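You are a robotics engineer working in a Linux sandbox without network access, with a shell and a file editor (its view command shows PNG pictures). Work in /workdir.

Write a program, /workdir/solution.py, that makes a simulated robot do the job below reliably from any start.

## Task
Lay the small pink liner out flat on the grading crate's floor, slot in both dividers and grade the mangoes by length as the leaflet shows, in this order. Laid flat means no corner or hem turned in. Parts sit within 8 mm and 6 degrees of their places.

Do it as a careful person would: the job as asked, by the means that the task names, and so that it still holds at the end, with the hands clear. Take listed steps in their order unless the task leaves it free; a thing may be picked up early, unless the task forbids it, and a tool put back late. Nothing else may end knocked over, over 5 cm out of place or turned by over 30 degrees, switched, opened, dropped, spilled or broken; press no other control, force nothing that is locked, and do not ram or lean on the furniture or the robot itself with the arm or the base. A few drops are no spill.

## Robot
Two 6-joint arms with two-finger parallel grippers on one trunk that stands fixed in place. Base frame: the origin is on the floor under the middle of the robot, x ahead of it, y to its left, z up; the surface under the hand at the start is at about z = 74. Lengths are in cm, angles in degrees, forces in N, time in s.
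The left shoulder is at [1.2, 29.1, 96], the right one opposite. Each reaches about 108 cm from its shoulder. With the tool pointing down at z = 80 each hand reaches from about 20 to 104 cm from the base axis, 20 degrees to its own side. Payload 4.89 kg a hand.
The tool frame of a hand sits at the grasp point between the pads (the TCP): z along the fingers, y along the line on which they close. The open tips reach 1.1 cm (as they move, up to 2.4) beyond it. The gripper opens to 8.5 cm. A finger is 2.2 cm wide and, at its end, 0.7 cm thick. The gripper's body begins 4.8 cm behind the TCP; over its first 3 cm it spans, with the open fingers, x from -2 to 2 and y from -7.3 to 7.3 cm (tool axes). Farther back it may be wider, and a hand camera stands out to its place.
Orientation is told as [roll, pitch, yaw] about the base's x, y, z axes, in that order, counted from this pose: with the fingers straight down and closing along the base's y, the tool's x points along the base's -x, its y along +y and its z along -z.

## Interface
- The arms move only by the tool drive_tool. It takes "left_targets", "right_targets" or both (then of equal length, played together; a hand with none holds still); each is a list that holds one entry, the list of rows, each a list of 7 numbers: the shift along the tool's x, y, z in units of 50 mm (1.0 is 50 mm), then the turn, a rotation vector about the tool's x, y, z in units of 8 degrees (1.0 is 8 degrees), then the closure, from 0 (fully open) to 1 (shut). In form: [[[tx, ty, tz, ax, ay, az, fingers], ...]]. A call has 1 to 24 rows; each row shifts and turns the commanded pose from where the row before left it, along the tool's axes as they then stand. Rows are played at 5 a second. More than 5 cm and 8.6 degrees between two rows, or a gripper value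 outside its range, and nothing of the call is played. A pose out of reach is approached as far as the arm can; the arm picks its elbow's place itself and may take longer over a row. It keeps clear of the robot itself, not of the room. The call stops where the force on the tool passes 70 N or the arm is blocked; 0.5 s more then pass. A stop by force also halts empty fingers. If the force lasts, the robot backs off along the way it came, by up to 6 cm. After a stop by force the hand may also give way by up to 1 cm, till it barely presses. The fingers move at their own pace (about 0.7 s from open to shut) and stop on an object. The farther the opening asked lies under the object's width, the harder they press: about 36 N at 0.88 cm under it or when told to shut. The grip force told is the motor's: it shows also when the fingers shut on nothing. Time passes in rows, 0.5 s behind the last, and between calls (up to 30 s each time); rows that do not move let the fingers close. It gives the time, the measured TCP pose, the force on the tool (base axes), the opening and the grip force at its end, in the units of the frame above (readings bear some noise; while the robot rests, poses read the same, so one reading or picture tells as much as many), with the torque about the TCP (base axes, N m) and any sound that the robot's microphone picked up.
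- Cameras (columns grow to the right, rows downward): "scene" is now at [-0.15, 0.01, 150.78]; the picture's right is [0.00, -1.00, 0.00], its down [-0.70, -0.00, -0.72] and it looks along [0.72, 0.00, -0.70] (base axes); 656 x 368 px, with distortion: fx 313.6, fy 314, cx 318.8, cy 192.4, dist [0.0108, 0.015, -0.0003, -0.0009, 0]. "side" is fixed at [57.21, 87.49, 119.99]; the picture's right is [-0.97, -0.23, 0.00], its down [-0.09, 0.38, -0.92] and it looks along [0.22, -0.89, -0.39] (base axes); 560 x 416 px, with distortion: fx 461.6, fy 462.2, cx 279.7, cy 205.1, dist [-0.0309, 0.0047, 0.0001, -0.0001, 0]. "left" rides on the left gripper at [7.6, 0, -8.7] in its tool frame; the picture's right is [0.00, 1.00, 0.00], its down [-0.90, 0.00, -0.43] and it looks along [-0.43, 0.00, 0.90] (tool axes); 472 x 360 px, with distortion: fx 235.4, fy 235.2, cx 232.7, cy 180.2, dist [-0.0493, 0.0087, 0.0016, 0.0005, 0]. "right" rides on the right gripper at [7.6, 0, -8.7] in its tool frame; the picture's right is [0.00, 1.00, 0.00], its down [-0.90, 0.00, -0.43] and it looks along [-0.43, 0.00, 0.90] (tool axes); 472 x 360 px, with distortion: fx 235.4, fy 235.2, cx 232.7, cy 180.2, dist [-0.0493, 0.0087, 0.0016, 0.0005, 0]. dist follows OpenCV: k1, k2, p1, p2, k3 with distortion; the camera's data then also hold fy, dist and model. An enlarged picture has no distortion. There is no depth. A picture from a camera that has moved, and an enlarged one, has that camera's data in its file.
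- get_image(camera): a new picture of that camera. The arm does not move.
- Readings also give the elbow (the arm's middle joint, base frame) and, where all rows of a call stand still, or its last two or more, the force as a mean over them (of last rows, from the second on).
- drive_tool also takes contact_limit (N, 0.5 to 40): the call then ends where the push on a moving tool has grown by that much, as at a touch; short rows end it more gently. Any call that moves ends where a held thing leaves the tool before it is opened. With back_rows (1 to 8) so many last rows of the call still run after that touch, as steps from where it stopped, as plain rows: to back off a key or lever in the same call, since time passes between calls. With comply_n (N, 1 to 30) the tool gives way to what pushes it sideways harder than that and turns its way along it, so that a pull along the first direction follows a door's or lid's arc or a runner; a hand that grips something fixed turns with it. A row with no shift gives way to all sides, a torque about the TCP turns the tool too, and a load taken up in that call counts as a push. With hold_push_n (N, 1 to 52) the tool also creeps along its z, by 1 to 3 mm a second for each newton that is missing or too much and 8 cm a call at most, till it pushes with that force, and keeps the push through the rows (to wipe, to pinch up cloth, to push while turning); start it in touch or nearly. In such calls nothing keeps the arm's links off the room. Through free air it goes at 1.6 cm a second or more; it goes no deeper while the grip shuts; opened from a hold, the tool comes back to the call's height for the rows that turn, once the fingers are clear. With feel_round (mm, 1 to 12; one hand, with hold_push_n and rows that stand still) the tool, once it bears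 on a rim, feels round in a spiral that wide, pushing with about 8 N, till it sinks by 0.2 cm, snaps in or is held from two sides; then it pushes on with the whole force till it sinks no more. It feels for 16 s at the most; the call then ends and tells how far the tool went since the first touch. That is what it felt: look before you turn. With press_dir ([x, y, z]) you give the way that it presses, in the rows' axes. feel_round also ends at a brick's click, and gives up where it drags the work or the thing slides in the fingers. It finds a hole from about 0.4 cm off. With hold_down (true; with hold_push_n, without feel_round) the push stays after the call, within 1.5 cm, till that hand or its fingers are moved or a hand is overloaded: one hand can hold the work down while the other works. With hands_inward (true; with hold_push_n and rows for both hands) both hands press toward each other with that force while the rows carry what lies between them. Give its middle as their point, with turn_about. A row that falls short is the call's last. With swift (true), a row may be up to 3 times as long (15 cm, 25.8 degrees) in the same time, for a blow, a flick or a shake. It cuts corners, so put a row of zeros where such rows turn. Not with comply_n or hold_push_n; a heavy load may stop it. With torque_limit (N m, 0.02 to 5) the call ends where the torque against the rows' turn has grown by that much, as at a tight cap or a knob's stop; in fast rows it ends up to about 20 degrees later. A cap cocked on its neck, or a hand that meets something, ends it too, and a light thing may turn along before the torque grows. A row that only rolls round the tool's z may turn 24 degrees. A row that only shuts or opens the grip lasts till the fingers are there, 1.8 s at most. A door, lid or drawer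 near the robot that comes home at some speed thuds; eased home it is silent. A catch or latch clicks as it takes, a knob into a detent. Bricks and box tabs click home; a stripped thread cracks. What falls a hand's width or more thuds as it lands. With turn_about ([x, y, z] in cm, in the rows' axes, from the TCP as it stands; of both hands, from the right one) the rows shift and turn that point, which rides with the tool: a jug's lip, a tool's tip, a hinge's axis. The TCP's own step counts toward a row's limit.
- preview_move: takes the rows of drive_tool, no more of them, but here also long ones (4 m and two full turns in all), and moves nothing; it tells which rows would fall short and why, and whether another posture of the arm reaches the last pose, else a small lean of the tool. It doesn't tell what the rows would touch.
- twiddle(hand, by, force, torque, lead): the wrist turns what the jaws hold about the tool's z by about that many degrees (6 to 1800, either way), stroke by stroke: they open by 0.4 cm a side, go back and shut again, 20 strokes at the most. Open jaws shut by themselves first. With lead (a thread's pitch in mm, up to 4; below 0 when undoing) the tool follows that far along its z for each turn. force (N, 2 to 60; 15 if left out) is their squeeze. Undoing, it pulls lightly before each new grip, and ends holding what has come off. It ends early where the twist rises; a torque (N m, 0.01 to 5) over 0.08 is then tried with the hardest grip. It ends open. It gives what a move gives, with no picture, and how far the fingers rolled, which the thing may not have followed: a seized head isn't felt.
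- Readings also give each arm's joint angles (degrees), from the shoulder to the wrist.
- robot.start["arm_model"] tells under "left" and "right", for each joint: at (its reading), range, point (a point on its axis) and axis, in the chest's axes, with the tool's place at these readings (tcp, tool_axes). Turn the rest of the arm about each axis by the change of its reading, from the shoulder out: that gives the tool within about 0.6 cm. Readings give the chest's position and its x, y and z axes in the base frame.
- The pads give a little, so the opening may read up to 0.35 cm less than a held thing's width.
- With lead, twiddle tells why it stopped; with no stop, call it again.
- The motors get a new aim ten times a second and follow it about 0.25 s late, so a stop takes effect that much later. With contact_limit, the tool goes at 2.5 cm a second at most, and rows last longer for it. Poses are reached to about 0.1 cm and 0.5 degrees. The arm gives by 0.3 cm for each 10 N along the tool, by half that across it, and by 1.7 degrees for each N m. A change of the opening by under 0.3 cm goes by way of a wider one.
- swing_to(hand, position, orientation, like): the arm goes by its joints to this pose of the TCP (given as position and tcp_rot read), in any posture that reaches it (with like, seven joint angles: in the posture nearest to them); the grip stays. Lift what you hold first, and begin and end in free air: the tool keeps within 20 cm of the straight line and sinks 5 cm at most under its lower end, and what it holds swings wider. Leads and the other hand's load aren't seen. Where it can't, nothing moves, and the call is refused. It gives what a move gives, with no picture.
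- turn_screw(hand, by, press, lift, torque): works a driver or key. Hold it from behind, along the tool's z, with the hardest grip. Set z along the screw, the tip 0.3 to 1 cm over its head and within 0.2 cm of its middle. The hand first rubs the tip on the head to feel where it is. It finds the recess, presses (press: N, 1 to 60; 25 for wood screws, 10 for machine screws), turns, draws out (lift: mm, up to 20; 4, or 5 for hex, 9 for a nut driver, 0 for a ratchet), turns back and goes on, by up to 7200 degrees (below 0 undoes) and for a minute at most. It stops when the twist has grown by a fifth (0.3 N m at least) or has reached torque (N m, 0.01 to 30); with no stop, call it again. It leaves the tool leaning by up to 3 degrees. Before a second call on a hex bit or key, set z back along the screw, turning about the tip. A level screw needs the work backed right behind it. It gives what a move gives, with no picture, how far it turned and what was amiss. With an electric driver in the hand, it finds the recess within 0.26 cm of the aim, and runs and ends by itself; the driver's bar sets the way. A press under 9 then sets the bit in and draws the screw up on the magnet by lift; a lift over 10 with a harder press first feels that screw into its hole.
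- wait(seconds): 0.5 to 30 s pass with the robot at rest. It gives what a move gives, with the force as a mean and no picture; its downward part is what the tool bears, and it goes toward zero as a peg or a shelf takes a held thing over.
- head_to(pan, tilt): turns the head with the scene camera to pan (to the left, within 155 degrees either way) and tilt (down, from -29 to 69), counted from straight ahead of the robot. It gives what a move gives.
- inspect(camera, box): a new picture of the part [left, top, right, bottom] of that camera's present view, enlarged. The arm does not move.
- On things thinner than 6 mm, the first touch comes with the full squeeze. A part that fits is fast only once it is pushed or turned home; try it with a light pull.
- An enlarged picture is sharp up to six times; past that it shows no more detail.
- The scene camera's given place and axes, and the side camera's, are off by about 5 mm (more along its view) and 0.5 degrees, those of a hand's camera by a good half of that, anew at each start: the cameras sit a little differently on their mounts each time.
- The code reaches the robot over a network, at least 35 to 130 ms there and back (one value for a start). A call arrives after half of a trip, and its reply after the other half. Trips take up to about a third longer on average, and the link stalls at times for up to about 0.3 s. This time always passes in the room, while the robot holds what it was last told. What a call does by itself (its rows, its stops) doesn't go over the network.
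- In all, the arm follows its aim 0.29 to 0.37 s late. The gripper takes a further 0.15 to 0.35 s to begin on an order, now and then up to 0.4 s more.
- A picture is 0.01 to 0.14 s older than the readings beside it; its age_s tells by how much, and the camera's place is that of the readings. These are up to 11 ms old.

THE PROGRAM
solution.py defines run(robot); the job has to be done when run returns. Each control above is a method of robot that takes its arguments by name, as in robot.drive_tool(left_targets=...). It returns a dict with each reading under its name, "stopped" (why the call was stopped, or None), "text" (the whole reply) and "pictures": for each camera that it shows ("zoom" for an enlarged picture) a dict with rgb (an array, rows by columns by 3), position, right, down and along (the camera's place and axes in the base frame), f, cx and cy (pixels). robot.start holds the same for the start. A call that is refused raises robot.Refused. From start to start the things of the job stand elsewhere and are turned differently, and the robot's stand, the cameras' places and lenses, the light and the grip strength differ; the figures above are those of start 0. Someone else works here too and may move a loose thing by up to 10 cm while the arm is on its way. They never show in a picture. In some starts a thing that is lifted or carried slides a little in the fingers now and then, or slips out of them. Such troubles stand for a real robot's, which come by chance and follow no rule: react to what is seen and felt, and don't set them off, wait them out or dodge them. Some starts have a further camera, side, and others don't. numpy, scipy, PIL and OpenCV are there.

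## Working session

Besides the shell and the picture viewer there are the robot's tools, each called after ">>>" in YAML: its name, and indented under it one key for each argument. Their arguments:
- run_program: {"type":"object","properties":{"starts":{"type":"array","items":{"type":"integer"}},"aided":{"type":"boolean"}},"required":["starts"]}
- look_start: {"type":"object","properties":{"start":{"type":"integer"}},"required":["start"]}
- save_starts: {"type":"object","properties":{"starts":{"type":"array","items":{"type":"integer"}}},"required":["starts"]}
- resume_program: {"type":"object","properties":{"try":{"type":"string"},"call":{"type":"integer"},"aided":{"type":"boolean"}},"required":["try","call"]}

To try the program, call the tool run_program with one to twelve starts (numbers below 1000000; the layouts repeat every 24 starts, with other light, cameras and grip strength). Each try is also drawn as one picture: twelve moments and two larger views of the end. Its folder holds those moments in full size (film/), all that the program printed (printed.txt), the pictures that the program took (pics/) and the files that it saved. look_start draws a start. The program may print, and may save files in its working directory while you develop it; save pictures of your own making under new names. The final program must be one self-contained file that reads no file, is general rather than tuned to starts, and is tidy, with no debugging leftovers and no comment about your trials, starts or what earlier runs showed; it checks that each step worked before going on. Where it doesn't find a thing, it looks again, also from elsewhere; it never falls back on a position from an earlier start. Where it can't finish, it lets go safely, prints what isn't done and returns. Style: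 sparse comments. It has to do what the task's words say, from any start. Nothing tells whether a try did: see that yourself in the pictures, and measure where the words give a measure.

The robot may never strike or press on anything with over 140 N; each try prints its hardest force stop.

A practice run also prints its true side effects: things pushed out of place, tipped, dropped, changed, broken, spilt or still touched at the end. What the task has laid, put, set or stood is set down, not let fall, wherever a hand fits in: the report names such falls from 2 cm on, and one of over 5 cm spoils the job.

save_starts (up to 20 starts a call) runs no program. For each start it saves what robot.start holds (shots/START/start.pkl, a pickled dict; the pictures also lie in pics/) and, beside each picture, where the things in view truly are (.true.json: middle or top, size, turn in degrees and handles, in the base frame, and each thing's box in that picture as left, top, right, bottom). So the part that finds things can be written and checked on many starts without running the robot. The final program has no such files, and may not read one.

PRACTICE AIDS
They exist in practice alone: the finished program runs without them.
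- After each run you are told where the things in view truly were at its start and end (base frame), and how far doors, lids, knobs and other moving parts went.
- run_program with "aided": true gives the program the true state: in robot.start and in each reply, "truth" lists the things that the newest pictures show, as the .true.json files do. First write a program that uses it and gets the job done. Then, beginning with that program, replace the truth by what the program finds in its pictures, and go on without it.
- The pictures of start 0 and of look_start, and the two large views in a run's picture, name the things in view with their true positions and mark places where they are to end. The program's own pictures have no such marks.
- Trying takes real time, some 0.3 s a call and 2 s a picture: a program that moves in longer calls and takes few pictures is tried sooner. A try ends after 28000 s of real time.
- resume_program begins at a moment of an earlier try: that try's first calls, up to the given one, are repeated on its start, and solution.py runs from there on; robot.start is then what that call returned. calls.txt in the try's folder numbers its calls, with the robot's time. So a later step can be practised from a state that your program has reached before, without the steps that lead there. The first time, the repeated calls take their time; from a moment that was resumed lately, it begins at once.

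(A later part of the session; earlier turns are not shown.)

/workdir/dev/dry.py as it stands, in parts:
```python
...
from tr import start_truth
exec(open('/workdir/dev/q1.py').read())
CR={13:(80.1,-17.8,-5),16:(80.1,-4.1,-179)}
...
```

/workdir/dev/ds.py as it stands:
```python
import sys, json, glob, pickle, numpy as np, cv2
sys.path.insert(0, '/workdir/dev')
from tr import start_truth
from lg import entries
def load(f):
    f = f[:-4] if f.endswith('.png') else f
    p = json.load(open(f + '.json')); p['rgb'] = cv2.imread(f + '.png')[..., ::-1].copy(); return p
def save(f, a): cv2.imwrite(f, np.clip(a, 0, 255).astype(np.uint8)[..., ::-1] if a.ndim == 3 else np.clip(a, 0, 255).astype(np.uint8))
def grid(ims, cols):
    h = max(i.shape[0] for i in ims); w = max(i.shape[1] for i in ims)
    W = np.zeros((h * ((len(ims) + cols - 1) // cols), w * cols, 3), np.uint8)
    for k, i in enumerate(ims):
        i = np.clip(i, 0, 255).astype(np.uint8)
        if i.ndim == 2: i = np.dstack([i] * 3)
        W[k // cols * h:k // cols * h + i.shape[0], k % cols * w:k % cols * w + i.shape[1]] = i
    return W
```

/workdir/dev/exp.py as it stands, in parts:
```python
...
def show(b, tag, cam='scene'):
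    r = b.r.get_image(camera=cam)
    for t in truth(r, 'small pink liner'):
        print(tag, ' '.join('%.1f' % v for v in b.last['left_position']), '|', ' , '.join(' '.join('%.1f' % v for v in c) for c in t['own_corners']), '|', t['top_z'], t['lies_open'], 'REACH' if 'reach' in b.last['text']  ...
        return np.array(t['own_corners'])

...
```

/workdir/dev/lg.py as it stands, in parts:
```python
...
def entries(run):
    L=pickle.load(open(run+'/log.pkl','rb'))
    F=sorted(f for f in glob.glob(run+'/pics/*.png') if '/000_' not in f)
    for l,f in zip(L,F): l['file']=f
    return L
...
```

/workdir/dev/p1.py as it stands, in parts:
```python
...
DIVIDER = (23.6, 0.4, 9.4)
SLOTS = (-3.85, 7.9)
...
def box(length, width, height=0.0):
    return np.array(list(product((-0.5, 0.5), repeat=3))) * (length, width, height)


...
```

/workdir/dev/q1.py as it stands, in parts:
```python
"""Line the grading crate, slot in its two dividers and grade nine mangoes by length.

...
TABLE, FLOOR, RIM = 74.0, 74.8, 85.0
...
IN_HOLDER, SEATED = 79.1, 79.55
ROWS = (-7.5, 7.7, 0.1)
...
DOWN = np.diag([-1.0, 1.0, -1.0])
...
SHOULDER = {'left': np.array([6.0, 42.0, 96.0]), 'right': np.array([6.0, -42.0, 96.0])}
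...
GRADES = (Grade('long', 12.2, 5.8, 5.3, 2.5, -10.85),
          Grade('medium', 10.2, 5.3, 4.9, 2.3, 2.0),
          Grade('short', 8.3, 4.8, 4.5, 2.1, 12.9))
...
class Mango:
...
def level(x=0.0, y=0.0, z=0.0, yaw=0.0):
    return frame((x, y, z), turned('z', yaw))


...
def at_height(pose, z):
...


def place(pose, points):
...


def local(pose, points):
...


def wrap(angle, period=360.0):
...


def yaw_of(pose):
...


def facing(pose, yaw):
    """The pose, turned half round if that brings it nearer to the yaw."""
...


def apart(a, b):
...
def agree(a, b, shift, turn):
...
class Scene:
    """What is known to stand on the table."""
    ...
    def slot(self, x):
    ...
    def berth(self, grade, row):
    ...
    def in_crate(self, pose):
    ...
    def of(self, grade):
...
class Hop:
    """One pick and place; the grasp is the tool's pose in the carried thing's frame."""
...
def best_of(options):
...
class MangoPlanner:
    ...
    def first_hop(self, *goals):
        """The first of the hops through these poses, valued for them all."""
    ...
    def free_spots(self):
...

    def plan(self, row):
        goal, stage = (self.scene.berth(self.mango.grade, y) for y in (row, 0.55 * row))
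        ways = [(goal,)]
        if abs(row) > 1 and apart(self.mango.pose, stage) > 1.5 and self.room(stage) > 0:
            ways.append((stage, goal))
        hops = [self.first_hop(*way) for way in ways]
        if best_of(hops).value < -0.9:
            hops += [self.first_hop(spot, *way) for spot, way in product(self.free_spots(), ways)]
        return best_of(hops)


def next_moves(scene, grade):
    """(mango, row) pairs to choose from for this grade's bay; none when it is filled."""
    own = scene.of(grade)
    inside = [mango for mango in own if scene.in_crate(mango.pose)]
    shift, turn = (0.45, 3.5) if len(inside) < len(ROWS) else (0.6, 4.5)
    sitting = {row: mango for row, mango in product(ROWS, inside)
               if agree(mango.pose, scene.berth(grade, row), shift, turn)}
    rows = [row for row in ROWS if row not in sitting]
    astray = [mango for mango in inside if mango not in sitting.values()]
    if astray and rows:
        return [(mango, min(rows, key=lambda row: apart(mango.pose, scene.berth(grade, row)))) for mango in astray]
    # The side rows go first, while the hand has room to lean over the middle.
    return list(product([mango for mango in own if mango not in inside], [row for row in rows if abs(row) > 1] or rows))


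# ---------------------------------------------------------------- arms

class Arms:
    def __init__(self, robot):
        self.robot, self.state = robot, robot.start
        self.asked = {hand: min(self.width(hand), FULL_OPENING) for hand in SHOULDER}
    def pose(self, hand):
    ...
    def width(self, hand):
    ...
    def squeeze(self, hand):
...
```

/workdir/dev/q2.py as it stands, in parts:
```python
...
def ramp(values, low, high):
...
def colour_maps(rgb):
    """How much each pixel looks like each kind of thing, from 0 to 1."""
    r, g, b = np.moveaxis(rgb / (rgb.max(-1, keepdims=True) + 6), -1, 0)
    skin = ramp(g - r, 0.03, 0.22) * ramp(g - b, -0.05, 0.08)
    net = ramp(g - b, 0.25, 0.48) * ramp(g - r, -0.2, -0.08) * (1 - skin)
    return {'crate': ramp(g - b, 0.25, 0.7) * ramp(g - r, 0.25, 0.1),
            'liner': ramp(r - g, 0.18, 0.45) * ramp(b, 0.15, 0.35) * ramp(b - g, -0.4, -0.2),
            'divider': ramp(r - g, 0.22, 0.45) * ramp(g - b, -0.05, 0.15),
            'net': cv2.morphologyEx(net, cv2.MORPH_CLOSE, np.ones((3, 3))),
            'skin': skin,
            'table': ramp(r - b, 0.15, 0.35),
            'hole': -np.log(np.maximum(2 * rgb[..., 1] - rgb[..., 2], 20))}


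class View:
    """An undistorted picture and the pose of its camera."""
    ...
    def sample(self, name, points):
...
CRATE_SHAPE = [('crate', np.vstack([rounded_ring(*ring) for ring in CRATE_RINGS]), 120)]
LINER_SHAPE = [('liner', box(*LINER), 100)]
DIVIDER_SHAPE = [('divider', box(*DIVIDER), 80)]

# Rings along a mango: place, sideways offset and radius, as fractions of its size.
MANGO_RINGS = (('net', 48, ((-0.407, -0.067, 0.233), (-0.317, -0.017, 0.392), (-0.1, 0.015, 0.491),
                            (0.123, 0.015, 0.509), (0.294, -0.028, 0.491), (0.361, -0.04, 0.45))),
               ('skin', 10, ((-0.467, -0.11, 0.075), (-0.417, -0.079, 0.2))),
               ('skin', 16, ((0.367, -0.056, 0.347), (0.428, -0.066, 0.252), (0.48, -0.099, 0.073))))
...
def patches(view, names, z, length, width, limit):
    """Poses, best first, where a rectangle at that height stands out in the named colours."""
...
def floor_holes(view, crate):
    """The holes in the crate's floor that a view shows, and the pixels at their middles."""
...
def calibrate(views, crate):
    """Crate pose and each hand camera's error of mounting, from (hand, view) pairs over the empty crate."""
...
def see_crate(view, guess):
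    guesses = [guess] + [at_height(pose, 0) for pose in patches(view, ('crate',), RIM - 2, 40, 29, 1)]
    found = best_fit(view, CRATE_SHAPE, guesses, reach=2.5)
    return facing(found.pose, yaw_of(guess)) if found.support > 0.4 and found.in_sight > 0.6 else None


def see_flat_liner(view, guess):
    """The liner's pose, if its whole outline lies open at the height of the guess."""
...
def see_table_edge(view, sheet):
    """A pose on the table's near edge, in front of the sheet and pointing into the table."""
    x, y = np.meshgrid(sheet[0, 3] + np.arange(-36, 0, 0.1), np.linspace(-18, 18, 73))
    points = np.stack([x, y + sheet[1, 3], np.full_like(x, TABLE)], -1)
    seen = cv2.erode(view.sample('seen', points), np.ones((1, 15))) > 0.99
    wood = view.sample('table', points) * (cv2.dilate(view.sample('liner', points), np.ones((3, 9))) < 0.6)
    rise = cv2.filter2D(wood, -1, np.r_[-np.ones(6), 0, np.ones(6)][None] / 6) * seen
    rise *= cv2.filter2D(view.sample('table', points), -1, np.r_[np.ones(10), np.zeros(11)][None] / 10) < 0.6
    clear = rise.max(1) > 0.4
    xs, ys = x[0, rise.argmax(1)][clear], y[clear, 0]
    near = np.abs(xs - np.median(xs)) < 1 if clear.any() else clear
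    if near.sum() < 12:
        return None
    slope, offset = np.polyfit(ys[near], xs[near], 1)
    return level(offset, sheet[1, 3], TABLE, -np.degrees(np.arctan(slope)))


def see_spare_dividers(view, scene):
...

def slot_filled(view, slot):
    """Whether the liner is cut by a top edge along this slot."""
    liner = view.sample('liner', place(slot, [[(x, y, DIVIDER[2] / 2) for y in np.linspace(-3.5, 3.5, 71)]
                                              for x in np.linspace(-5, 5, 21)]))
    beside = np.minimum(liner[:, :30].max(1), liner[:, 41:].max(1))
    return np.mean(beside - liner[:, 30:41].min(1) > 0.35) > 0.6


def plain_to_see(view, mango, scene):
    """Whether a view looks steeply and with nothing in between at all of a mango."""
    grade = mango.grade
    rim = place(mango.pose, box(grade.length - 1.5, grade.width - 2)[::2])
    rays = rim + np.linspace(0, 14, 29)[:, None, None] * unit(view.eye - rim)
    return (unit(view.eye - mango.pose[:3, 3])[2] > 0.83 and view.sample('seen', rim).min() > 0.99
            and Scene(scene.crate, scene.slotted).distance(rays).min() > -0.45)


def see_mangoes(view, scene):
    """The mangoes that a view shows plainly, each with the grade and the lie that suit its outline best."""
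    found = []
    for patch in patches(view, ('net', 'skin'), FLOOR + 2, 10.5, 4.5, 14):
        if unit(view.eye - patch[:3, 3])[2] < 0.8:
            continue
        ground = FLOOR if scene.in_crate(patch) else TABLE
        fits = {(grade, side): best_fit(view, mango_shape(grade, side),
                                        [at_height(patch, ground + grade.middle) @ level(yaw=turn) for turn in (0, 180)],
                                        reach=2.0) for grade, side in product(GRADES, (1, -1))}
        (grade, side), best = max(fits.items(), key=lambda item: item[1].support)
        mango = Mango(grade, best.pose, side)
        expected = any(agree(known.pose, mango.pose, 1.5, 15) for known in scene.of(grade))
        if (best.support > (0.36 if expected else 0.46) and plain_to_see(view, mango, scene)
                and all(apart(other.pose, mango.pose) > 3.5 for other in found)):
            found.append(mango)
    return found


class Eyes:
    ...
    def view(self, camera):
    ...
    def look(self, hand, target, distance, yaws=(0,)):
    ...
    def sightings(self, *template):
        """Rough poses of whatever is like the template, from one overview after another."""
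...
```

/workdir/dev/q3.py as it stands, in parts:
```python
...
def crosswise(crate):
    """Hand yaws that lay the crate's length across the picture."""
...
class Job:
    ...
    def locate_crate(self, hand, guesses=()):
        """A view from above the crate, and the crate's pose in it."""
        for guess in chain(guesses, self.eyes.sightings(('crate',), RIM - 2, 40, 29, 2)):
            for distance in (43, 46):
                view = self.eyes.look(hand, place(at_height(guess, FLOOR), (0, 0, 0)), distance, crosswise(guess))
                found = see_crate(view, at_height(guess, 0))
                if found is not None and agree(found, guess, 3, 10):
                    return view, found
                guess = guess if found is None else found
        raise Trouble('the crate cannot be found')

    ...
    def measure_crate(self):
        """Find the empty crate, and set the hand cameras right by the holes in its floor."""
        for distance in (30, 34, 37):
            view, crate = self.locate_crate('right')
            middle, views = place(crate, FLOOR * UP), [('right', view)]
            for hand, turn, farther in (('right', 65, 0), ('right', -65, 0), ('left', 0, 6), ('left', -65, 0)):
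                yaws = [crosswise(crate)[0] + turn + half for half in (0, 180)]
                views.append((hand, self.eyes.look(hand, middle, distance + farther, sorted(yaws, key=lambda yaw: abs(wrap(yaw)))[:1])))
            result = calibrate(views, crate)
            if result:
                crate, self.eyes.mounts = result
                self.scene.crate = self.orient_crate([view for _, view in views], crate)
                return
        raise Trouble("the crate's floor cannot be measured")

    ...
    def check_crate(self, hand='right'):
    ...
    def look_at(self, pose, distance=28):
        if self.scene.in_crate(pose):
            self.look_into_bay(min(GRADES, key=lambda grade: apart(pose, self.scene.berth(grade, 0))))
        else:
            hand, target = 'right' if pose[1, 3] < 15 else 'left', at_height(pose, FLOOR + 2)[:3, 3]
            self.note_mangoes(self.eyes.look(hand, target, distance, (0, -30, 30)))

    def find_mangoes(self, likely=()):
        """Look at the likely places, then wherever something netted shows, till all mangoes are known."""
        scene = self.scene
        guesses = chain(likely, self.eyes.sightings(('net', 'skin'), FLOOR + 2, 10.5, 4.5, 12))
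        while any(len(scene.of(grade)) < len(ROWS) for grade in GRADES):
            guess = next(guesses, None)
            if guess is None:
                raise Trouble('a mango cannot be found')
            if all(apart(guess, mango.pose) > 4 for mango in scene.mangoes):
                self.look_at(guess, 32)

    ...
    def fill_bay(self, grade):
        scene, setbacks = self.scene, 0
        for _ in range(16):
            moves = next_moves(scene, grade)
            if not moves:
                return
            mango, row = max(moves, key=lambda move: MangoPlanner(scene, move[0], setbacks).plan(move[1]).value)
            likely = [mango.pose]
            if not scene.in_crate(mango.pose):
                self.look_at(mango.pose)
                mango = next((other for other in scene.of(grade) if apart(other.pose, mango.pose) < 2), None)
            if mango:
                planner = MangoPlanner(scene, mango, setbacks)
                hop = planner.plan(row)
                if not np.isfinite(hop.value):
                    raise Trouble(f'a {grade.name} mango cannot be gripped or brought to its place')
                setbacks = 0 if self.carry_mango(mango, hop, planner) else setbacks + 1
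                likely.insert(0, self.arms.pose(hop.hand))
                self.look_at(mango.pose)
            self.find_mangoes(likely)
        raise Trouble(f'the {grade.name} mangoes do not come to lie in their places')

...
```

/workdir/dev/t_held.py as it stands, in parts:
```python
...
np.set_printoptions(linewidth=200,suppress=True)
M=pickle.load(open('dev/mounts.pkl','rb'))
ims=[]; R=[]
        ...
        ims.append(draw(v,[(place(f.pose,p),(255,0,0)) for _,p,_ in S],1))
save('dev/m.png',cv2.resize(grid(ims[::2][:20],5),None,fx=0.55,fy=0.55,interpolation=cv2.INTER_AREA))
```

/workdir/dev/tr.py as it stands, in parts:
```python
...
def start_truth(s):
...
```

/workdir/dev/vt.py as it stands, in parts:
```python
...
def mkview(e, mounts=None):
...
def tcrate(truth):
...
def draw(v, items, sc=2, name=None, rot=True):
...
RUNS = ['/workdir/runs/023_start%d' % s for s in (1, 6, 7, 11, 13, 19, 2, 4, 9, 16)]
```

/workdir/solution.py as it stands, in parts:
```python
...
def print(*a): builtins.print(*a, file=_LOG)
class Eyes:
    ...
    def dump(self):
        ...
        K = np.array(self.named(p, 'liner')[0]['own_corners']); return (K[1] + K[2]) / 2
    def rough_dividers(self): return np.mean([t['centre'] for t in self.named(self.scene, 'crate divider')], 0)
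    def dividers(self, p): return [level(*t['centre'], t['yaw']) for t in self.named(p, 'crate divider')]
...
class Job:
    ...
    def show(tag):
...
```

```bash
cd /workdir; python3 - <<'E'
def sub(f,a,b):
    s=open(f).read(); assert s.count(a)==1,(f,a,s.count(a)); open(f,'w').write(s.replace(a,b))
sub('dev/q2.py',"""    rise *= cv2.filter2D(view.sample('table', points), -1, np.r_[np.ones(10), np.zeros(11)][None] / 10) < 0.6
""","")
sub('dev/q3.py',"""            for hand, turn, farther in (('right', 65, 0), ('right', -65, 0), ('left', 0, 6), ('left', -65, 0)):
                yaws = [crosswise(crate)[0] + turn + half for half in (0, 180)]
                views.append((hand, self.eyes.look(hand, middle, distance + farther, sorted(yaws, key=lambda yaw: abs(wrap(yaw)))[:1])))
""","""            for hand, yaw, farther in (('right', 75, 0), ('right', -60, 0), ('left', -75, 0), ('left', 0, 6)):
                views.append((hand, self.eyes.look(hand, middle, distance + farther, (yaw,))))
""")
sub('dev/q3.py',"(0, -30, 30)","(0, 150, -150)")
sub('dev/q3.py',"""            if all(apart(guess, mango.pose) > 4 for mango in scene.mangoes):
""","""            misgraded = any(len(scene.of(grade)) > len(ROWS) for grade in GRADES)
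            if misgraded or all(apart(guess, mango.pose) > 4 for mango in scene.mangoes):
""")
sub('dev/q3.py',"""                self.look_at(mango.pose)
            self.find_mangoes(likely)""","""                if setbacks:
                    self.check_crate()
                self.look_at(mango.pose)
            self.find_mangoes(likely)""")
s=open('dev/q1.py').read()
i,j=s.index("    def plan(self, row):"),s.index("# ---------------------------------------------------------------- arms")
s=s[:i]+'''    def plan(self, row):
        """The next hop toward a row, or out of the way if there is no row."""
        hops = [Hop(-np.inf, 'right', None, None)]
        if row is None:
            hop = best_of(hops + [self.first_hop(spot) for spot in self.free_spots()])
            hop.value -= 2
            return hop
        goal, stage = (self.scene.berth(self.mango.grade, y) for y in (row, 0.55 * row))
        ways = [(goal,), (stage, goal)] if abs(row) > 1 and apart(self.mango.pose, stage) > 1.5 else [(goal,)]
        ways = [way for way in ways if min(map(self.room, way)) > 0]
        hops += [self.first_hop(*way) for way in ways]
        if best_of(hops).value < -0.9:
            hops += [self.first_hop(spot, *way) for spot, way in product(self.free_spots(), ways)]
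        return best_of(hops)


def next_moves(scene, grade):
    """(mango, row) pairs to choose from for this grade's bay; none when it is filled."""
    inside = [mango for mango in scene.of(grade) if scene.in_crate(mango.pose)]
    outside = [mango for mango in scene.of(grade) if mango not in inside]
    shift, turn = (0.45, 3.5) if outside else (0.6, 4.5)
    sitting = {mango: row for mango, row in product(inside, ROWS)
               if agree(mango.pose, scene.berth(grade, row), shift, turn)}
    rows = [row for row in ROWS if row not in sitting.values()]
    # The side rows go first, while the hand has room to lean over the middle.
    rows = [row for row in rows if abs(row) > 1] or rows
    moves = list(product([mango for mango in inside if mango not in sitting] or outside, rows))
    return moves and moves + [(mango, None) for mango in inside if abs(sitting.get(mango, 0)) < 1]


'''+s[j:]
open('dev/q1.py','w').write(s)
E
cat > dev/dbg.py <<'E'


import pickle, builtins, sys, functools, time as _time
_LOG = open('log.txt', 'w', buffering=1)
_S = dict(log=[], truth=[], t=0.0, job=None, n=0, calls=0)
def L(*a): builtins.print('%5.0f' % _S['t'], *a, file=_LOG)
def _p(P): return 'None' if P is None else '(%.2f %.2f %.1f %.1f)' % (*P[:3, 3], yaw_of(P))
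def _true(name, near=None):
    out = []
    for t in _S['truth']:
        if name not in t['name']: continue
        if 'own_corners' in t:
            K = np.array(t['own_corners']); d = K[1] + K[2] - K[0] - K[3]
            out.append((level(*K.mean(0), np.degrees(np.arctan2(d[1], d[0]))), 'z%.1f open%.2f' % (t['top_z'], t['lies_open'])))
        elif 'top' in t: out.append((level(*t['top'][:2], 0, t['yaw']), ''))
        else: out.append((level(*t['centre'], t['yaw']), t['name'][:3] + ' t%d' % t['tilt']))
    return min(out, key=lambda o: apart(o[0], near)) if out else None
def _err(name, P, period=180):
    o = None if P is None else _true(name, P)
    if o is None: return _p(P)
    return _p(P) + ' err[%.2f %.2f %.2f %.1f] %s' % (*local(o[0], P[:3, 3]), wrap(yaw_of(P) - yaw_of(o[0]), period), o[1])
class _Robot:
    def __init__(s, r): s.r = r; s.start = r.start; s.Refused = r.Refused
    def __getattr__(s, name):
        def call(**k):
            r = getattr(s.r, name)(**k); _S['calls'] += 1
            _S['t'] = r.get('time_s', _S['t'])
            if name == 'drive_tool' and (r['stopped'] or 'reach' in r['text'] or 'body' in r['text']):
                h = 'left' if 'left_targets' in k else 'right'
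                L('  !', h, 'call', _S['calls'], sys._getframe(2).f_code.co_name, repr(r['stopped'])[:110], '' if r['stopped'] else r['text'][:160].replace('\n', ' '), r[h + '_position'], r[h + '_force'])
            if name == 'get_image':
                _S['truth'] = r.get('truth', []); _S['n'] += 1; a = _S['job'].arms
                f = sys._getframe(2)
                while f.f_code.co_name in ('view', 'view_from', 'look', 'inner'): f = f.f_back
                _S['log'].append(dict(tag=f.f_code.co_name, camera=k['camera'], truth=_S['truth'], call=_S['calls'], tools={h: a.pose(h) for h in SHOULDER}, widths={h: a.width(h) for h in SHOULDER},
                                      mounts=dict(_S['job'].eyes.mounts), scene=pickle.dumps(dict(crate=_S['job'].scene.crate, slotted=_S['job'].scene.slotted, mangoes=[(m.grade.name, m.pose, m.side) for m in _S['job'].scene.mangoes]))))
            return r
        return call
def _wrap(owner, name, show):
    f = owner[name] if isinstance(owner, dict) else getattr(owner, name)
    def inner(*a, **k):
        r = f(*a, **k)
        try: L('c%d p%d' % (_S['calls'], _S['n'] - 1), name, show(r, *a))
        except Exception as x: L(name, 'LOGFAIL', repr(x))
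        return r
    if isinstance(owner, dict): owner[name] = inner
    else: setattr(owner, name, inner)
_G = globals(); _fits = []
_bf = best_fit
def best_fit(*a, **k):
    r = _bf(*a, **k); _fits.append(r); del _fits[:-1]; return r
_f0 = fit
def fit(*a, **k):
    r = _f0(*a, **k); who = sys._getframe(1).f_code.co_name
    if who in ('slide', 'take_mango', 'look_into_bay'): L('  fit', who, 'sup %.2f seen %.2f shift %.2f turn %.1f' % (r.support, r.in_sight, apart(r.pose, a[2]), wrap(yaw_of(r.pose) - yaw_of(a[2]))))
    return r
_sup = lambda: 'sup %.2f seen %.2f' % (_fits[-1].support, _fits[-1].in_sight)
_wrap(_G, 'see_crate', lambda r, *a: _err('floor', r) + ' ' + _sup())
_wrap(_G, 'floor_holes', lambda r, *a: len(r[0]))
_wrap(_G, 'calibrate', lambda r, *a: r and _err('floor', r[0]))
_wrap(Job, 'orient_crate', lambda r, *a: _err('floor', r, 360))
_wrap(_G, 'see_flat_liner', lambda r, *a: _err('liner', r) + ' ' + _sup())
_wrap(_G, 'see_table_edge', lambda r, *a: _p(r))
_wrap(Job, 'scoop', lambda r, j, *a: (r, j.arms.width('left')))
_wrap(_G, 'see_spare_dividers', lambda r, *a: [_err('divider', p) for p in r])
_wrap(_G, 'slot_filled', lambda r, v, s: (bool(r), _err('divider', s)))
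_wrap(_G, 'divider_hop', lambda r, s, h, src, x: (h, x, round(float(r.value), 2)))
_wrap(Job, 'take_divider', lambda r, j, s, hop: (r, j.arms.width(hop.hand)))
_wrap(Job, 'see_grasp', lambda r, j, h, g: _err('divider', j.arms.pose(h) @ np.linalg.inv(r)) + ' change %s ' % (np.linalg.inv(r)[:3, 3] - np.linalg.inv(g)[:3, 3]).round(2) + _sup())
_wrap(Arms, 'touch', lambda r, a, h, *x: '%s left %.2f F %s' % (sys._getframe(2).f_code.co_name, r, a.state[h + '_force']))
_wrap(Arms, 'grip_softly', lambda r, a, h, w: (r, 'w %.2f of %.1f' % (a.width(h), w), a.squeeze(h)))
def _m(m, sc):
    s = m.grade.name[:3] + ('' if m.side > 0 else '~')
    o = _true('mango', m.pose)
    e = '' if o is None else ' e[%.1f %.1f %.0f %s]' % (*local(o[0], m.pose[:3, 3])[:2], wrap(yaw_of(m.pose) - yaw_of(o[0])), o[1] if o[1][:3] != m.grade.name[:3] else o[1][4:])
    if sc.in_crate(m.pose): return s + '<%.2f %.2f %.1f>' % (local(sc.crate, m.pose[:3, 3])[0] - m.grade.bay, local(sc.crate, m.pose[:3, 3])[1], wrap(yaw_of(m.pose) - yaw_of(sc.crate))) + e
    return s + '(%.0f %.0f)' % tuple(m.pose[:2, 3]) + e
_wrap(_G, 'see_mangoes', lambda r, v, sc: ' '.join(_m(m, sc) for m in r))
_cm = Job.carry_mango
def _carry(j, m, hop, planner):
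    L('CARRY', m.grade.name, _p(m.pose), '->', _p(hop.goal), hop.hand, '%.2f' % hop.value, Rotation.from_matrix(hop.grasp[:3, :3] @ DOWN).as_euler('yxz', degrees=True).round(), 'call', _S['calls'])
    r = _cm(j, m, hop, planner)
    if not r: L('CARRY FAILED')
    return r
Job.carry_mango = _carry
_ji = Job.__init__
def _init(j, r): _ji(j, r); _S['job'] = j
Job.__init__ = _init
_run = run
def run(robot):
    try: _run(_Robot(robot))
    finally:
        L('END')
        try:
            r = robot.get_image(camera='scene'); _S['log'].append(dict(tag='end', camera='scene', truth=r.get('truth', []), tools={}, widths={}))
        finally: pickle.dump(_S['log'], open('log.pkl', 'wb'))
E
cat > dev/build.sh <<'E'
#!/bin/bash
cd /workdir
if [ "$1" = final ]; then cat dev/q1.py dev/q2.py dev/q3.py > solution.py; else cat dev/q1.py dev/q2.py dev/q3.py dev/dbg.py $2 > solution.py; fi
python3 -m py_compile solution.py && wc -l solution.py
E
chmod +x dev/build.sh; dev/build.sh
sed -i "s#^src = .*#src = open('/workdir/dev/q1.py').read() + open('/workdir/dev/q2.py').read() + open('/workdir/dev/q3.py').read()#" dev/vt.py
cat > dev/t_all.py <<'E'
import sys; sys.path.insert(0,'dev')
from vt import *
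np.set_printoptions(linewidth=200,suppress=True)
M=pickle.load(open('dev/mounts.pkl','rb'))
# rough finding in the scene pictures
for s in range(24):
    p=load(f'shots/{s}/pics/000_scene.png'); v=View(p); T=start_truth(s); out=[]
    for names,z,l,w,n,key in ((('crate',),RIM-2,40,29,2,'grading crate'),(('liner',),TABLE,33,21,1,'small pink liner'),(('divider',),IN_HOLDER,22,6,3,'crate divider'),(('net','skin'),FLOOR+2,10.5,4.5,12,'mango')):
        P=patches(v,names,z,l,w,n); C=[t['centre'] for k,x in T.items() if key in k for t in x]
        out.append(str([int(round(min(np.hypot(*(q[:2,3]-c[:2])) for c in C))) for q in P] if C else '?').replace(' ',''))
    print(s,*out)
E
python3 dev/t_all.py
```

```text
1313 solution.py
0 [5,12] [2] [4] [1,1,2,1,2,1,3,1,2,15,42,15]
1 [4,13] [0] [1] [1,2,1,2,1,2,2,2,22,29,14,3]
2 ? [1] [3,78] [1,2,1,1,1,0,1,15,1,31,1,12]
3 [1] [1] [3] [2,1,2,2,2,2,1,2,3,16,44,17]
4 [7] [4] [3] [2,2,2,2,2,2,2,2,49,48,49,19]
5 [6,12] [1] [2,82] [1,2,1,1,1,1,1,2,14,1,11,35]
6 [6] [1] [5,80,12] [1,1,1,1,1,2,1,41,14,2,20,13]
7 [1] [1] [] [1,1,2,1,2,3,1,15,12,3,43,41]
8 ? [2] [1,72,61] [1,1,1,1,1,0,2,2,1,41,17,35]
9 [9,10] [2] [6] [1,1,1,2,1,2,2,3,2,30,16,23]
10 [8,12] [1] [2] [0,0,0,0,1,1,0,1,1,16,38,40]
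11 [5,12] [3] [3,4] [3,4,3,3,4,3,3,4,3,17,43,32]
12 ? [2] [2] [1,2,2,1,1,1,1,1,0,39,15,26]
13 [4] [1] [4] [1,1,1,0,1,1,0,2,31,0,14,24]
14 ? [0] [2,82] [0,0,0,0,0,1,1,1,0,19,39,33]
15 [7,10] [2] [1,14] [1,1,1,1,1,1,2,1,4,47,13,38]
16 [14] [1] [] [1,0,1,0,1,1,1,1,1,19,33,16]
17 [4] [1] [5,80,58] [1,2,2,2,2,1,34,3,13,39,16,17]
18 [8,13] [1] [2] [1,1,1,0,0,0,2,1,1,16,40,17]
19 [7] [1] [2] [1,0,2,1,2,2,1,2,1,12,44,35]
20 [4] [1] [2] [2,1,1,2,2,1,2,19,49,45,17,1]
21 ? [2] [83,58] [3,1,8,38,26,45,45,2,2,2,16,40]
22 ? [1] [3,13] [1,1,2,2,2,31,45,2,2,2,45,12]
23 [8,9] [2] [5] [1,1,1,1,1,0,1,2,11,32,0,43]
```

```bash
cd /workdir; cat > dev/t_all2.py <<'E'
import sys; sys.path.insert(0,'dev')
from vt import *
np.set_printoptions(linewidth=200,suppress=True)
M=pickle.load(open('dev/mounts.pkl','rb'))
_ls=least_squares
def least_squares(*a):
    r=_ls(*a); print('  p90 %.2f'%np.percentile(np.abs(r.fun),90),end=' '); return r
for r in RUNS[:6]:
    E=entries(r); m=M[os.path.basename(r)]
    V=[(e['camera'],mkview(e)) for e in E if e['tag']=='cal']; C=tcrate(E[2]['truth']); t=time.time()
    res=calibrate(V,C@level(.4,-.4,0,.7)); print(r[-2:],res and local(C,res[0][:3,3]).round(2),[len(floor_holes(v,C)[0]) for _,v in V],'%.1fs'%(time.time()-t))
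    out=[]; sc=Scene(C)
    for e in E:
        tag=e['tag']
        if tag not in('liner','slid','crate','holder','bay','survey'): continue
        v=mkview(e,m); t=time.time()
        if tag in('liner','slid'):
            s=see_flat_liner(v,level(78,35,TABLE)); ed=see_table_edge(v,s); out.append('%s %s'%(s[:2,3].round(1),ed is not None and ed[0,3].round(1)))
        if tag=='crate':
            c=see_crate(v,C@level(5,3)); sc.slotted=[x for x in SLOTS if slot_filled(v,sc.slot(x))]
            n=sum(abs(t['centre'][2]-79.5)<.25 for t in e['truth'] if t['name']=='crate divider')
            out.append('c%s %d/%d'%(c is not None,len(sc.slotted),n))
        if tag=='holder': out.append('H%d'%len(see_spare_dividers(v,sc)))
        if tag in('bay','survey'):
            sc.crate=tcrate(e['truth']) if tcrate(e['truth']) is not None else sc.crate
            ms=see_mangoes(v,sc); TM=[Mango([g for g in GRADES if t['name'].startswith(g.name)][0],level(*t['centre'],t['yaw'])) for t in e['truth'] if 'mango' in t['name'] and 'centre' in t]
            out.append('%s%d/%d'%(tag[0],sum(any(a.grade is b.grade and agree(a.pose,b.pose,.5,5) for b in TM) for a in ms),sum(plain_to_see(v,b,sc) for b in TM))+('' if all(any(a.grade is b.grade and agree(a.pose,b.pose,.5,5) for b in TM) for a in ms) else '!'))
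            if tag=='bay': f=fit(v,CRATE_SHAPE,sc.crate,1.0); out[-1]+='(%.2f)'%f.support
    print('   ',' '.join(out))
E
time python3 dev/t_all2.py
```

```text
t1 [-0.12 -0.06  0.  ] [81, 0, 59, 62, 35] 1.1s
    [79.8 30.6] 59.1 [69.2 30.7] 58.9 cFalse 0/0 cFalse 0/0 H2 cFalse 0/0 cFalse 0/1 cTrue 0/2 s6/6 s6/6 s3/3 b1/1(0.89) b2/2(0.86) b3/3(0.82) b1/1(0.66) b1/1(0.65) b2/2(0.64) b3/3(0.70) b1/1(0.82) b2/2(0.82) b3/3(0.93) cTrue 0/2
t6 [-0.05  0.04  0.  ] [81, 60, 60, 59, 81] 0.7s
    [85.  35.6] 64.0 [74.4 35.7] 63.9 cFalse 0/0 cFalse 0/0 H1 cFalse 0/0 cFalse 1/1 cFalse 2/2 s7/7 s5/5 s1/1 b1/1(0.70) b2/2(0.67) b3/3(0.69) b3/3(0.71) b1/1(0.63) b1/1(0.64) b1/1(0.64) b2/2(0.72) b3/3(0.70) b1/1(0.91) b2/2(0.90)
t7 [-0.08  0.04  0.  ] [69, 62, 60, 60, 81] 1.0s
    [79.9 30.6] 59.0 [69.  30.6] 58.9 cFalse 0/0 cFalse 0/0 H1 cFalse 0/0 cFalse 1/1 cFalse 2/2 s7/7 s5/5 s2/2 b1/1(0.68) b2/2(0.68) b2/2(0.68) b3/3(0.68)
11 None [81, 59, 61, 61, 81] 0.8s
    [84.9 35.5] 63.9 [74.3 35.5] 64.0 cFalse 0/0 cFalse 0/0 H2 cFalse 0/0 cFalse 1/1 cFalse 2/2 s7/7 s5/5 s3/3 b1/1(0.74)
13 [-0.01  0.04  0.  ] [81, 59, 45, 60, 81] 1.1s
    [80.  30.7] 59.2 [69.5 30.7] 59.0 cFalse 0/0 cFalse 0/0 H1 cFalse 0/0 cFalse 0/1 cFalse 1/1 cFalse 1/2 s7/7 s6/6 s3/3 b1/1(0.62) b1/2(0.64) b2/2(0.64) b3/3(0.70) b1/4!(0.83) b2/5!(0.81) b2/5(0.83) b3/6(0.91) b3/6(0.92)
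19 [-0.01 -0.    0.  ] [81, 59, 59, 61, 81] 0.9s
    [79.9 30.5] 59.0 [69.4 30.5] 58.9 cFalse 0/0 cFalse 0/0 H2 cFalse 0/0 cFalse 0/1 cFalse 0/2 s7/7 s6/6 s3/3 b1/1(0.75) b2/2(0.79) b3/3(0.78)
real	1m4.430s
user	1m5.219s
sys	0m0.393s
```

```bash
cd /workdir; cat > dev/t_x.py <<'E'
import sys; sys.path.insert(0,'dev')
from vt import *
import vt
np.set_printoptions(linewidth=200,suppress=True)
M=pickle.load(open('dev/mounts.pkl','rb'))
_ls=least_squares
def ls(*a):
    r=_ls(*a); print('  p50/90',np.percentile(np.abs(r.fun),(50,75,90)).round(2),end=' '); return r
vt.least_squares=ls
ims=[]
for r in RUNS[:6]:
    E=entries(r); m=M[os.path.basename(r)]
    V=[(e['camera'],mkview(e)) for e in E if e['tag']=='cal']; C=tcrate(E[2]['truth'])
    calibrate(V,C)
    e=[e for e in E if e['tag']=='crate'][4]; v=mkview(e,m); C=tcrate(e['truth']); sc=Scene(C)
    P=patches(v,('crate',),RIM-2,40,29,2)
    print(r[-2:],[(local(C,p[:3,3])[:2].round(1),round(wrap(yaw_of(p)-yaw_of(C),180))) for p in P],[(round(f.support,2),round(f.in_sight,2)) for f in [fit(v,CRATE_SHAPE,at_height(p,0),2.5) for p in P+[C]]])
    ims+= [draw(v,[],1),draw(v,[],1,'liner'),draw(v,[],1,'crate')]
    if r==RUNS[0]: ims0=[draw(V[1][1],[],1)]
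save('dev/m.png',cv2.resize(grid(ims+ims0,3),None,fx=0.7,fy=0.7,interpolation=cv2.INTER_AREA))
E
python3 dev/t_x.py
```

```text
  p50/90 [0.09 0.17 0.24] t1 [(array([-0.5,  0.5]), 0)] [(np.float64(0.8), np.float64(0.62)), (np.float64(0.8), np.float64(0.64))]
  p50/90 [0.1  0.17 0.28] t6 [(array([-1.1,  1. ]), 0)] [(np.float64(0.63), np.float64(0.57)), (np.float64(0.62), np.float64(0.56))]
  p50/90 [0.1  0.17 0.25] t7 [(array([-9. ,  1.5]), 0)] [(np.float64(0.13), np.float64(0.53)), (np.float64(0.7), np.float64(0.56))]
  p50/90 [0.11 0.19 0.29] 11 [(array([-3.5,  1. ]), 0)] [(np.float64(0.71), np.float64(0.59)), (np.float64(0.69), np.float64(0.59))]
  p50/90 [0.12 0.19 0.29] 13 [] [(np.float64(0.81), np.float64(0.55))]
  p50/90 [0.1  0.18 0.28] 19 [(array([-9.1,  1. ]), 0)] [(np.float64(0.19), np.float64(0.53)), (np.float64(0.8), np.float64(0.59))]
```

View /workdir/dev/m.png

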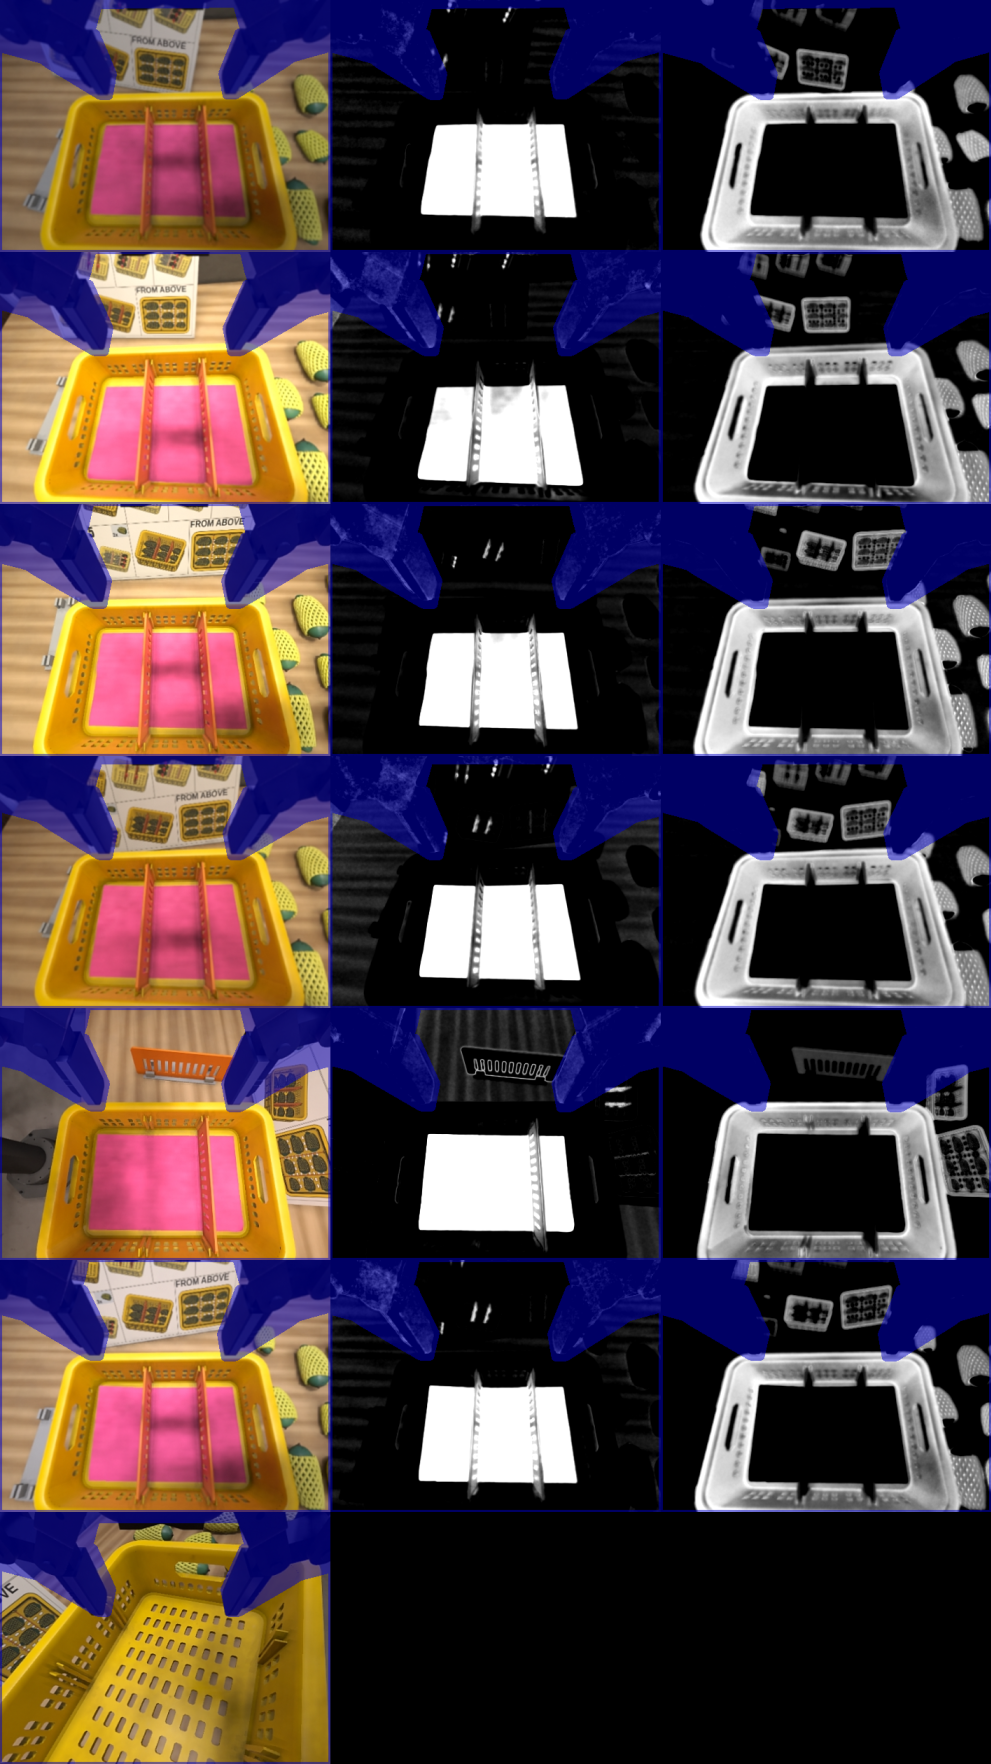

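```bash
cd /workdir; cat > dev/ed.py <<'E'
def sub(f,a,b,n=1):
    f='/workdir/dev/'+f
    s=open(f).read(); assert s.count(a)==n,(f,a,s.count(a)); open(f,'w').write(s.replace(a,b))
E
python3 - <<'E'
import sys; sys.path.insert(0,'dev')
from ed import sub
sub('q2.py',"""    return {'crate': ramp(g - b, 0.25, 0.7) * ramp(g - r, 0.25, 0.1),
""","""    return {'crate': ramp(g - b, 0.25, 0.7) * ramp(g - r, 0.25, 0.1),
            'yellow': ramp(g - b, 0.35, 0.6) * ramp(g - r, 0.0, -0.1),
""")
sub('q2.py',"""    guesses = [guess] + [at_height(pose, 0) for pose in patches(view, ('crate',), RIM - 2, 40, 29, 1)]
    found = best_fit(view, CRATE_SHAPE, guesses, reach=2.5)
    return facing(found.pose, yaw_of(guess)) if found.support > 0.4 and found.in_sight > 0.6 else None
""","""    guesses = [at_height(pose, 0) @ level(x, y) for pose in patches(view, *CRATE_PATCH)
               for x, y in product((-4, 0, 4), repeat=2)]
    found = best_fit(view, CRATE_SHAPE, [guess] + guesses, reach=2.5)
    return facing(found.pose, yaw_of(guess)) if found.support > 0.4 and found.in_sight > 0.45 else None
""")
sub('q2.py',"""DIVIDER_SHAPE = [('divider', box(*DIVIDER), 80)]
""","""DIVIDER_SHAPE = [('divider', box(*DIVIDER), 80)]

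# Rough templates: colour maps, height, length, width and how many finds to keep.
CRATE_PATCH = (('yellow', 'liner'), RIM - 2, 40, 29, 2)
MANGO_PATCH = (('net', 'skin'), FLOOR + 2, 10.5, 4.5, 13)
""")
sub('q2.py',"patches(view, ('net', 'skin'), FLOOR + 2, 10.5, 4.5, 14)","patches(view, *MANGO_PATCH)")
sub('q3.py',"sightings(('net', 'skin'), FLOOR + 2, 10.5, 4.5, 12)","sightings(*MANGO_PATCH)")
sub('q3.py',"sightings(('crate',), RIM - 2, 40, 29, 2)","sightings(*CRATE_PATCH)")
s=open('dev/q2.py').read(); i,j=s.index("def slot_filled"),s.index("def plain_to_see")
s=s[:i]+'''def slot_filled(view, slot):
    """Whether an orange top edge crosses the liner along this slot."""
    points = [[(x, y, DIVIDER[2] / 2) for y in np.linspace(-3.5, 3.5, 71)] for x in np.linspace(-5, 5, 21)]
    bluish = view.sample('hole', place(slot, points))
    beside = np.minimum(np.percentile(bluish[:, :30], 80, axis=1), np.percentile(bluish[:, 41:], 80, axis=1))
    return np.median(beside - bluish[:, 30:41].min(1)) > 0.3


'''+s[j:]
open('dev/q2.py','w').write(s)
E
cat > dev/t_x.py <<'E'
import sys; sys.path.insert(0,'dev')
from vt import *
import vt
np.set_printoptions(linewidth=200,suppress=True)
M=pickle.load(open('dev/mounts.pkl','rb'))
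for r in RUNS[:6]:
    E=entries(r); m=M[os.path.basename(r)]; out=[]
    for e in E:
        if e['tag'] not in('crate','scene'): continue
        v=mkview(e,m); C=tcrate(e['truth']); sc=Scene(C)
        P=patches(v,*CRATE_PATCH); out.append(str([round(apart(p,C)) for p in P]))
        if e['tag']=='scene': continue
        c=see_crate(v,C@level(8,5)); out.append('N' if c is None else '%.2f'%apart(c,C))
        for x in SLOTS:
            points = [[(x, y, DIVIDER[2] / 2) for y in np.linspace(-3.5, 3.5, 71)] for x in np.linspace(-5, 5, 21)]
            b=v.sample('hole',place(sc.slot(x),points)); be=np.minimum(np.percentile(b[:, :30], 80, axis=1), np.percentile(b[:, 41:], 80, axis=1))
            there=any(apart(level(*t['centre']),sc.slot(x))<1 for t in e['truth'] if t['name']=='crate divider')
            out.append('%s%.2f'%('+' if there else '-',np.median(be-b[:,30:41].min(1))))
    print(r[-2:],*out)
print([[round(apart(p,level(*start_truth(s)['grading crate'][0]['centre']))) for p in patches(View(load(f'shots/{s}/pics/000_scene.png')),*CRATE_PATCH)] for s in range(24) if 'grading crate' in start_truth(s)])
E=entries(RUNS[0]); e=[e for e in E if e['tag']=='cal'][1]; v=mkview(e); C=tcrate(e['truth'])
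h=v.maps['hole']; v.maps['h']=ramp(h,*np.percentile(h,(1,80)))
save('dev/m.png',np.hstack([draw(v,[],1),draw(v,[],1,'h')]))
for g in (C,C@level(.4,-.4,0,.7),C@level(-.4,.4,0,-.7)): print(len(floor_holes(v,g)[0]))
E
python3 dev/t_x.py
```

```text
t1 [4, 38] [4] 0.14 -0.04 -0.03 [1] 0.15 -0.02 -0.03 [1] 0.15 -0.03 -0.02 [0] 0.14 -0.02 +1.64 [1] 0.12 +1.76 +1.61 [1] 0.15 +0.57 +0.18
t6 [36, 5] [1] 0.13 --0.01 -0.02 [1] 0.13 --0.01 -0.03 [1] 0.12 -0.00 -0.03 [1] 0.10 --0.01 +1.06 [1] 0.08 +1.12 +1.10
t7 [37, 7] [4] 0.16 -0.04 --0.00 [4] 0.13 -0.00 -0.00 [1] 0.09 -0.02 -0.01 [1] 0.11 -0.02 +1.38 [1] 0.09 +1.40 +1.38
11 [4, 38] [4] 0.02 -0.01 -0.03 [4] 0.02 -0.02 -0.03 [4] 0.03 -0.01 -0.03 [4] 0.03 -0.02 +1.30 [1] 0.04 +1.39 +1.30
13 [41, 5] [3] 0.08 -0.09 -0.04 [2] 0.05 -0.11 -0.06 [2] 0.03 -0.10 -0.04 [2] 0.07 +1.68 -0.05 [2] 0.03 -0.07 +1.31 [3] 0.02 +1.73 +1.31
19 [37, 5] [4] 0.10 -0.03 -0.02 [4] 0.12 -0.00 -0.02 [4] 0.06 --0.01 -0.03 [4] 0.11 -0.02 +1.78 [1] 0.06 +1.78 +1.74
[[4, 38], [4, 38], [37, 4], [39, 7], [36, 6], [36, 7], [37, 7], [5, 29], [4, 30], [4, 39], [41, 5], [38, 5], [50, 13], [37, 5], [8, 30], [37, 6], [39, 4], [37, 4]]
0
57
51
```

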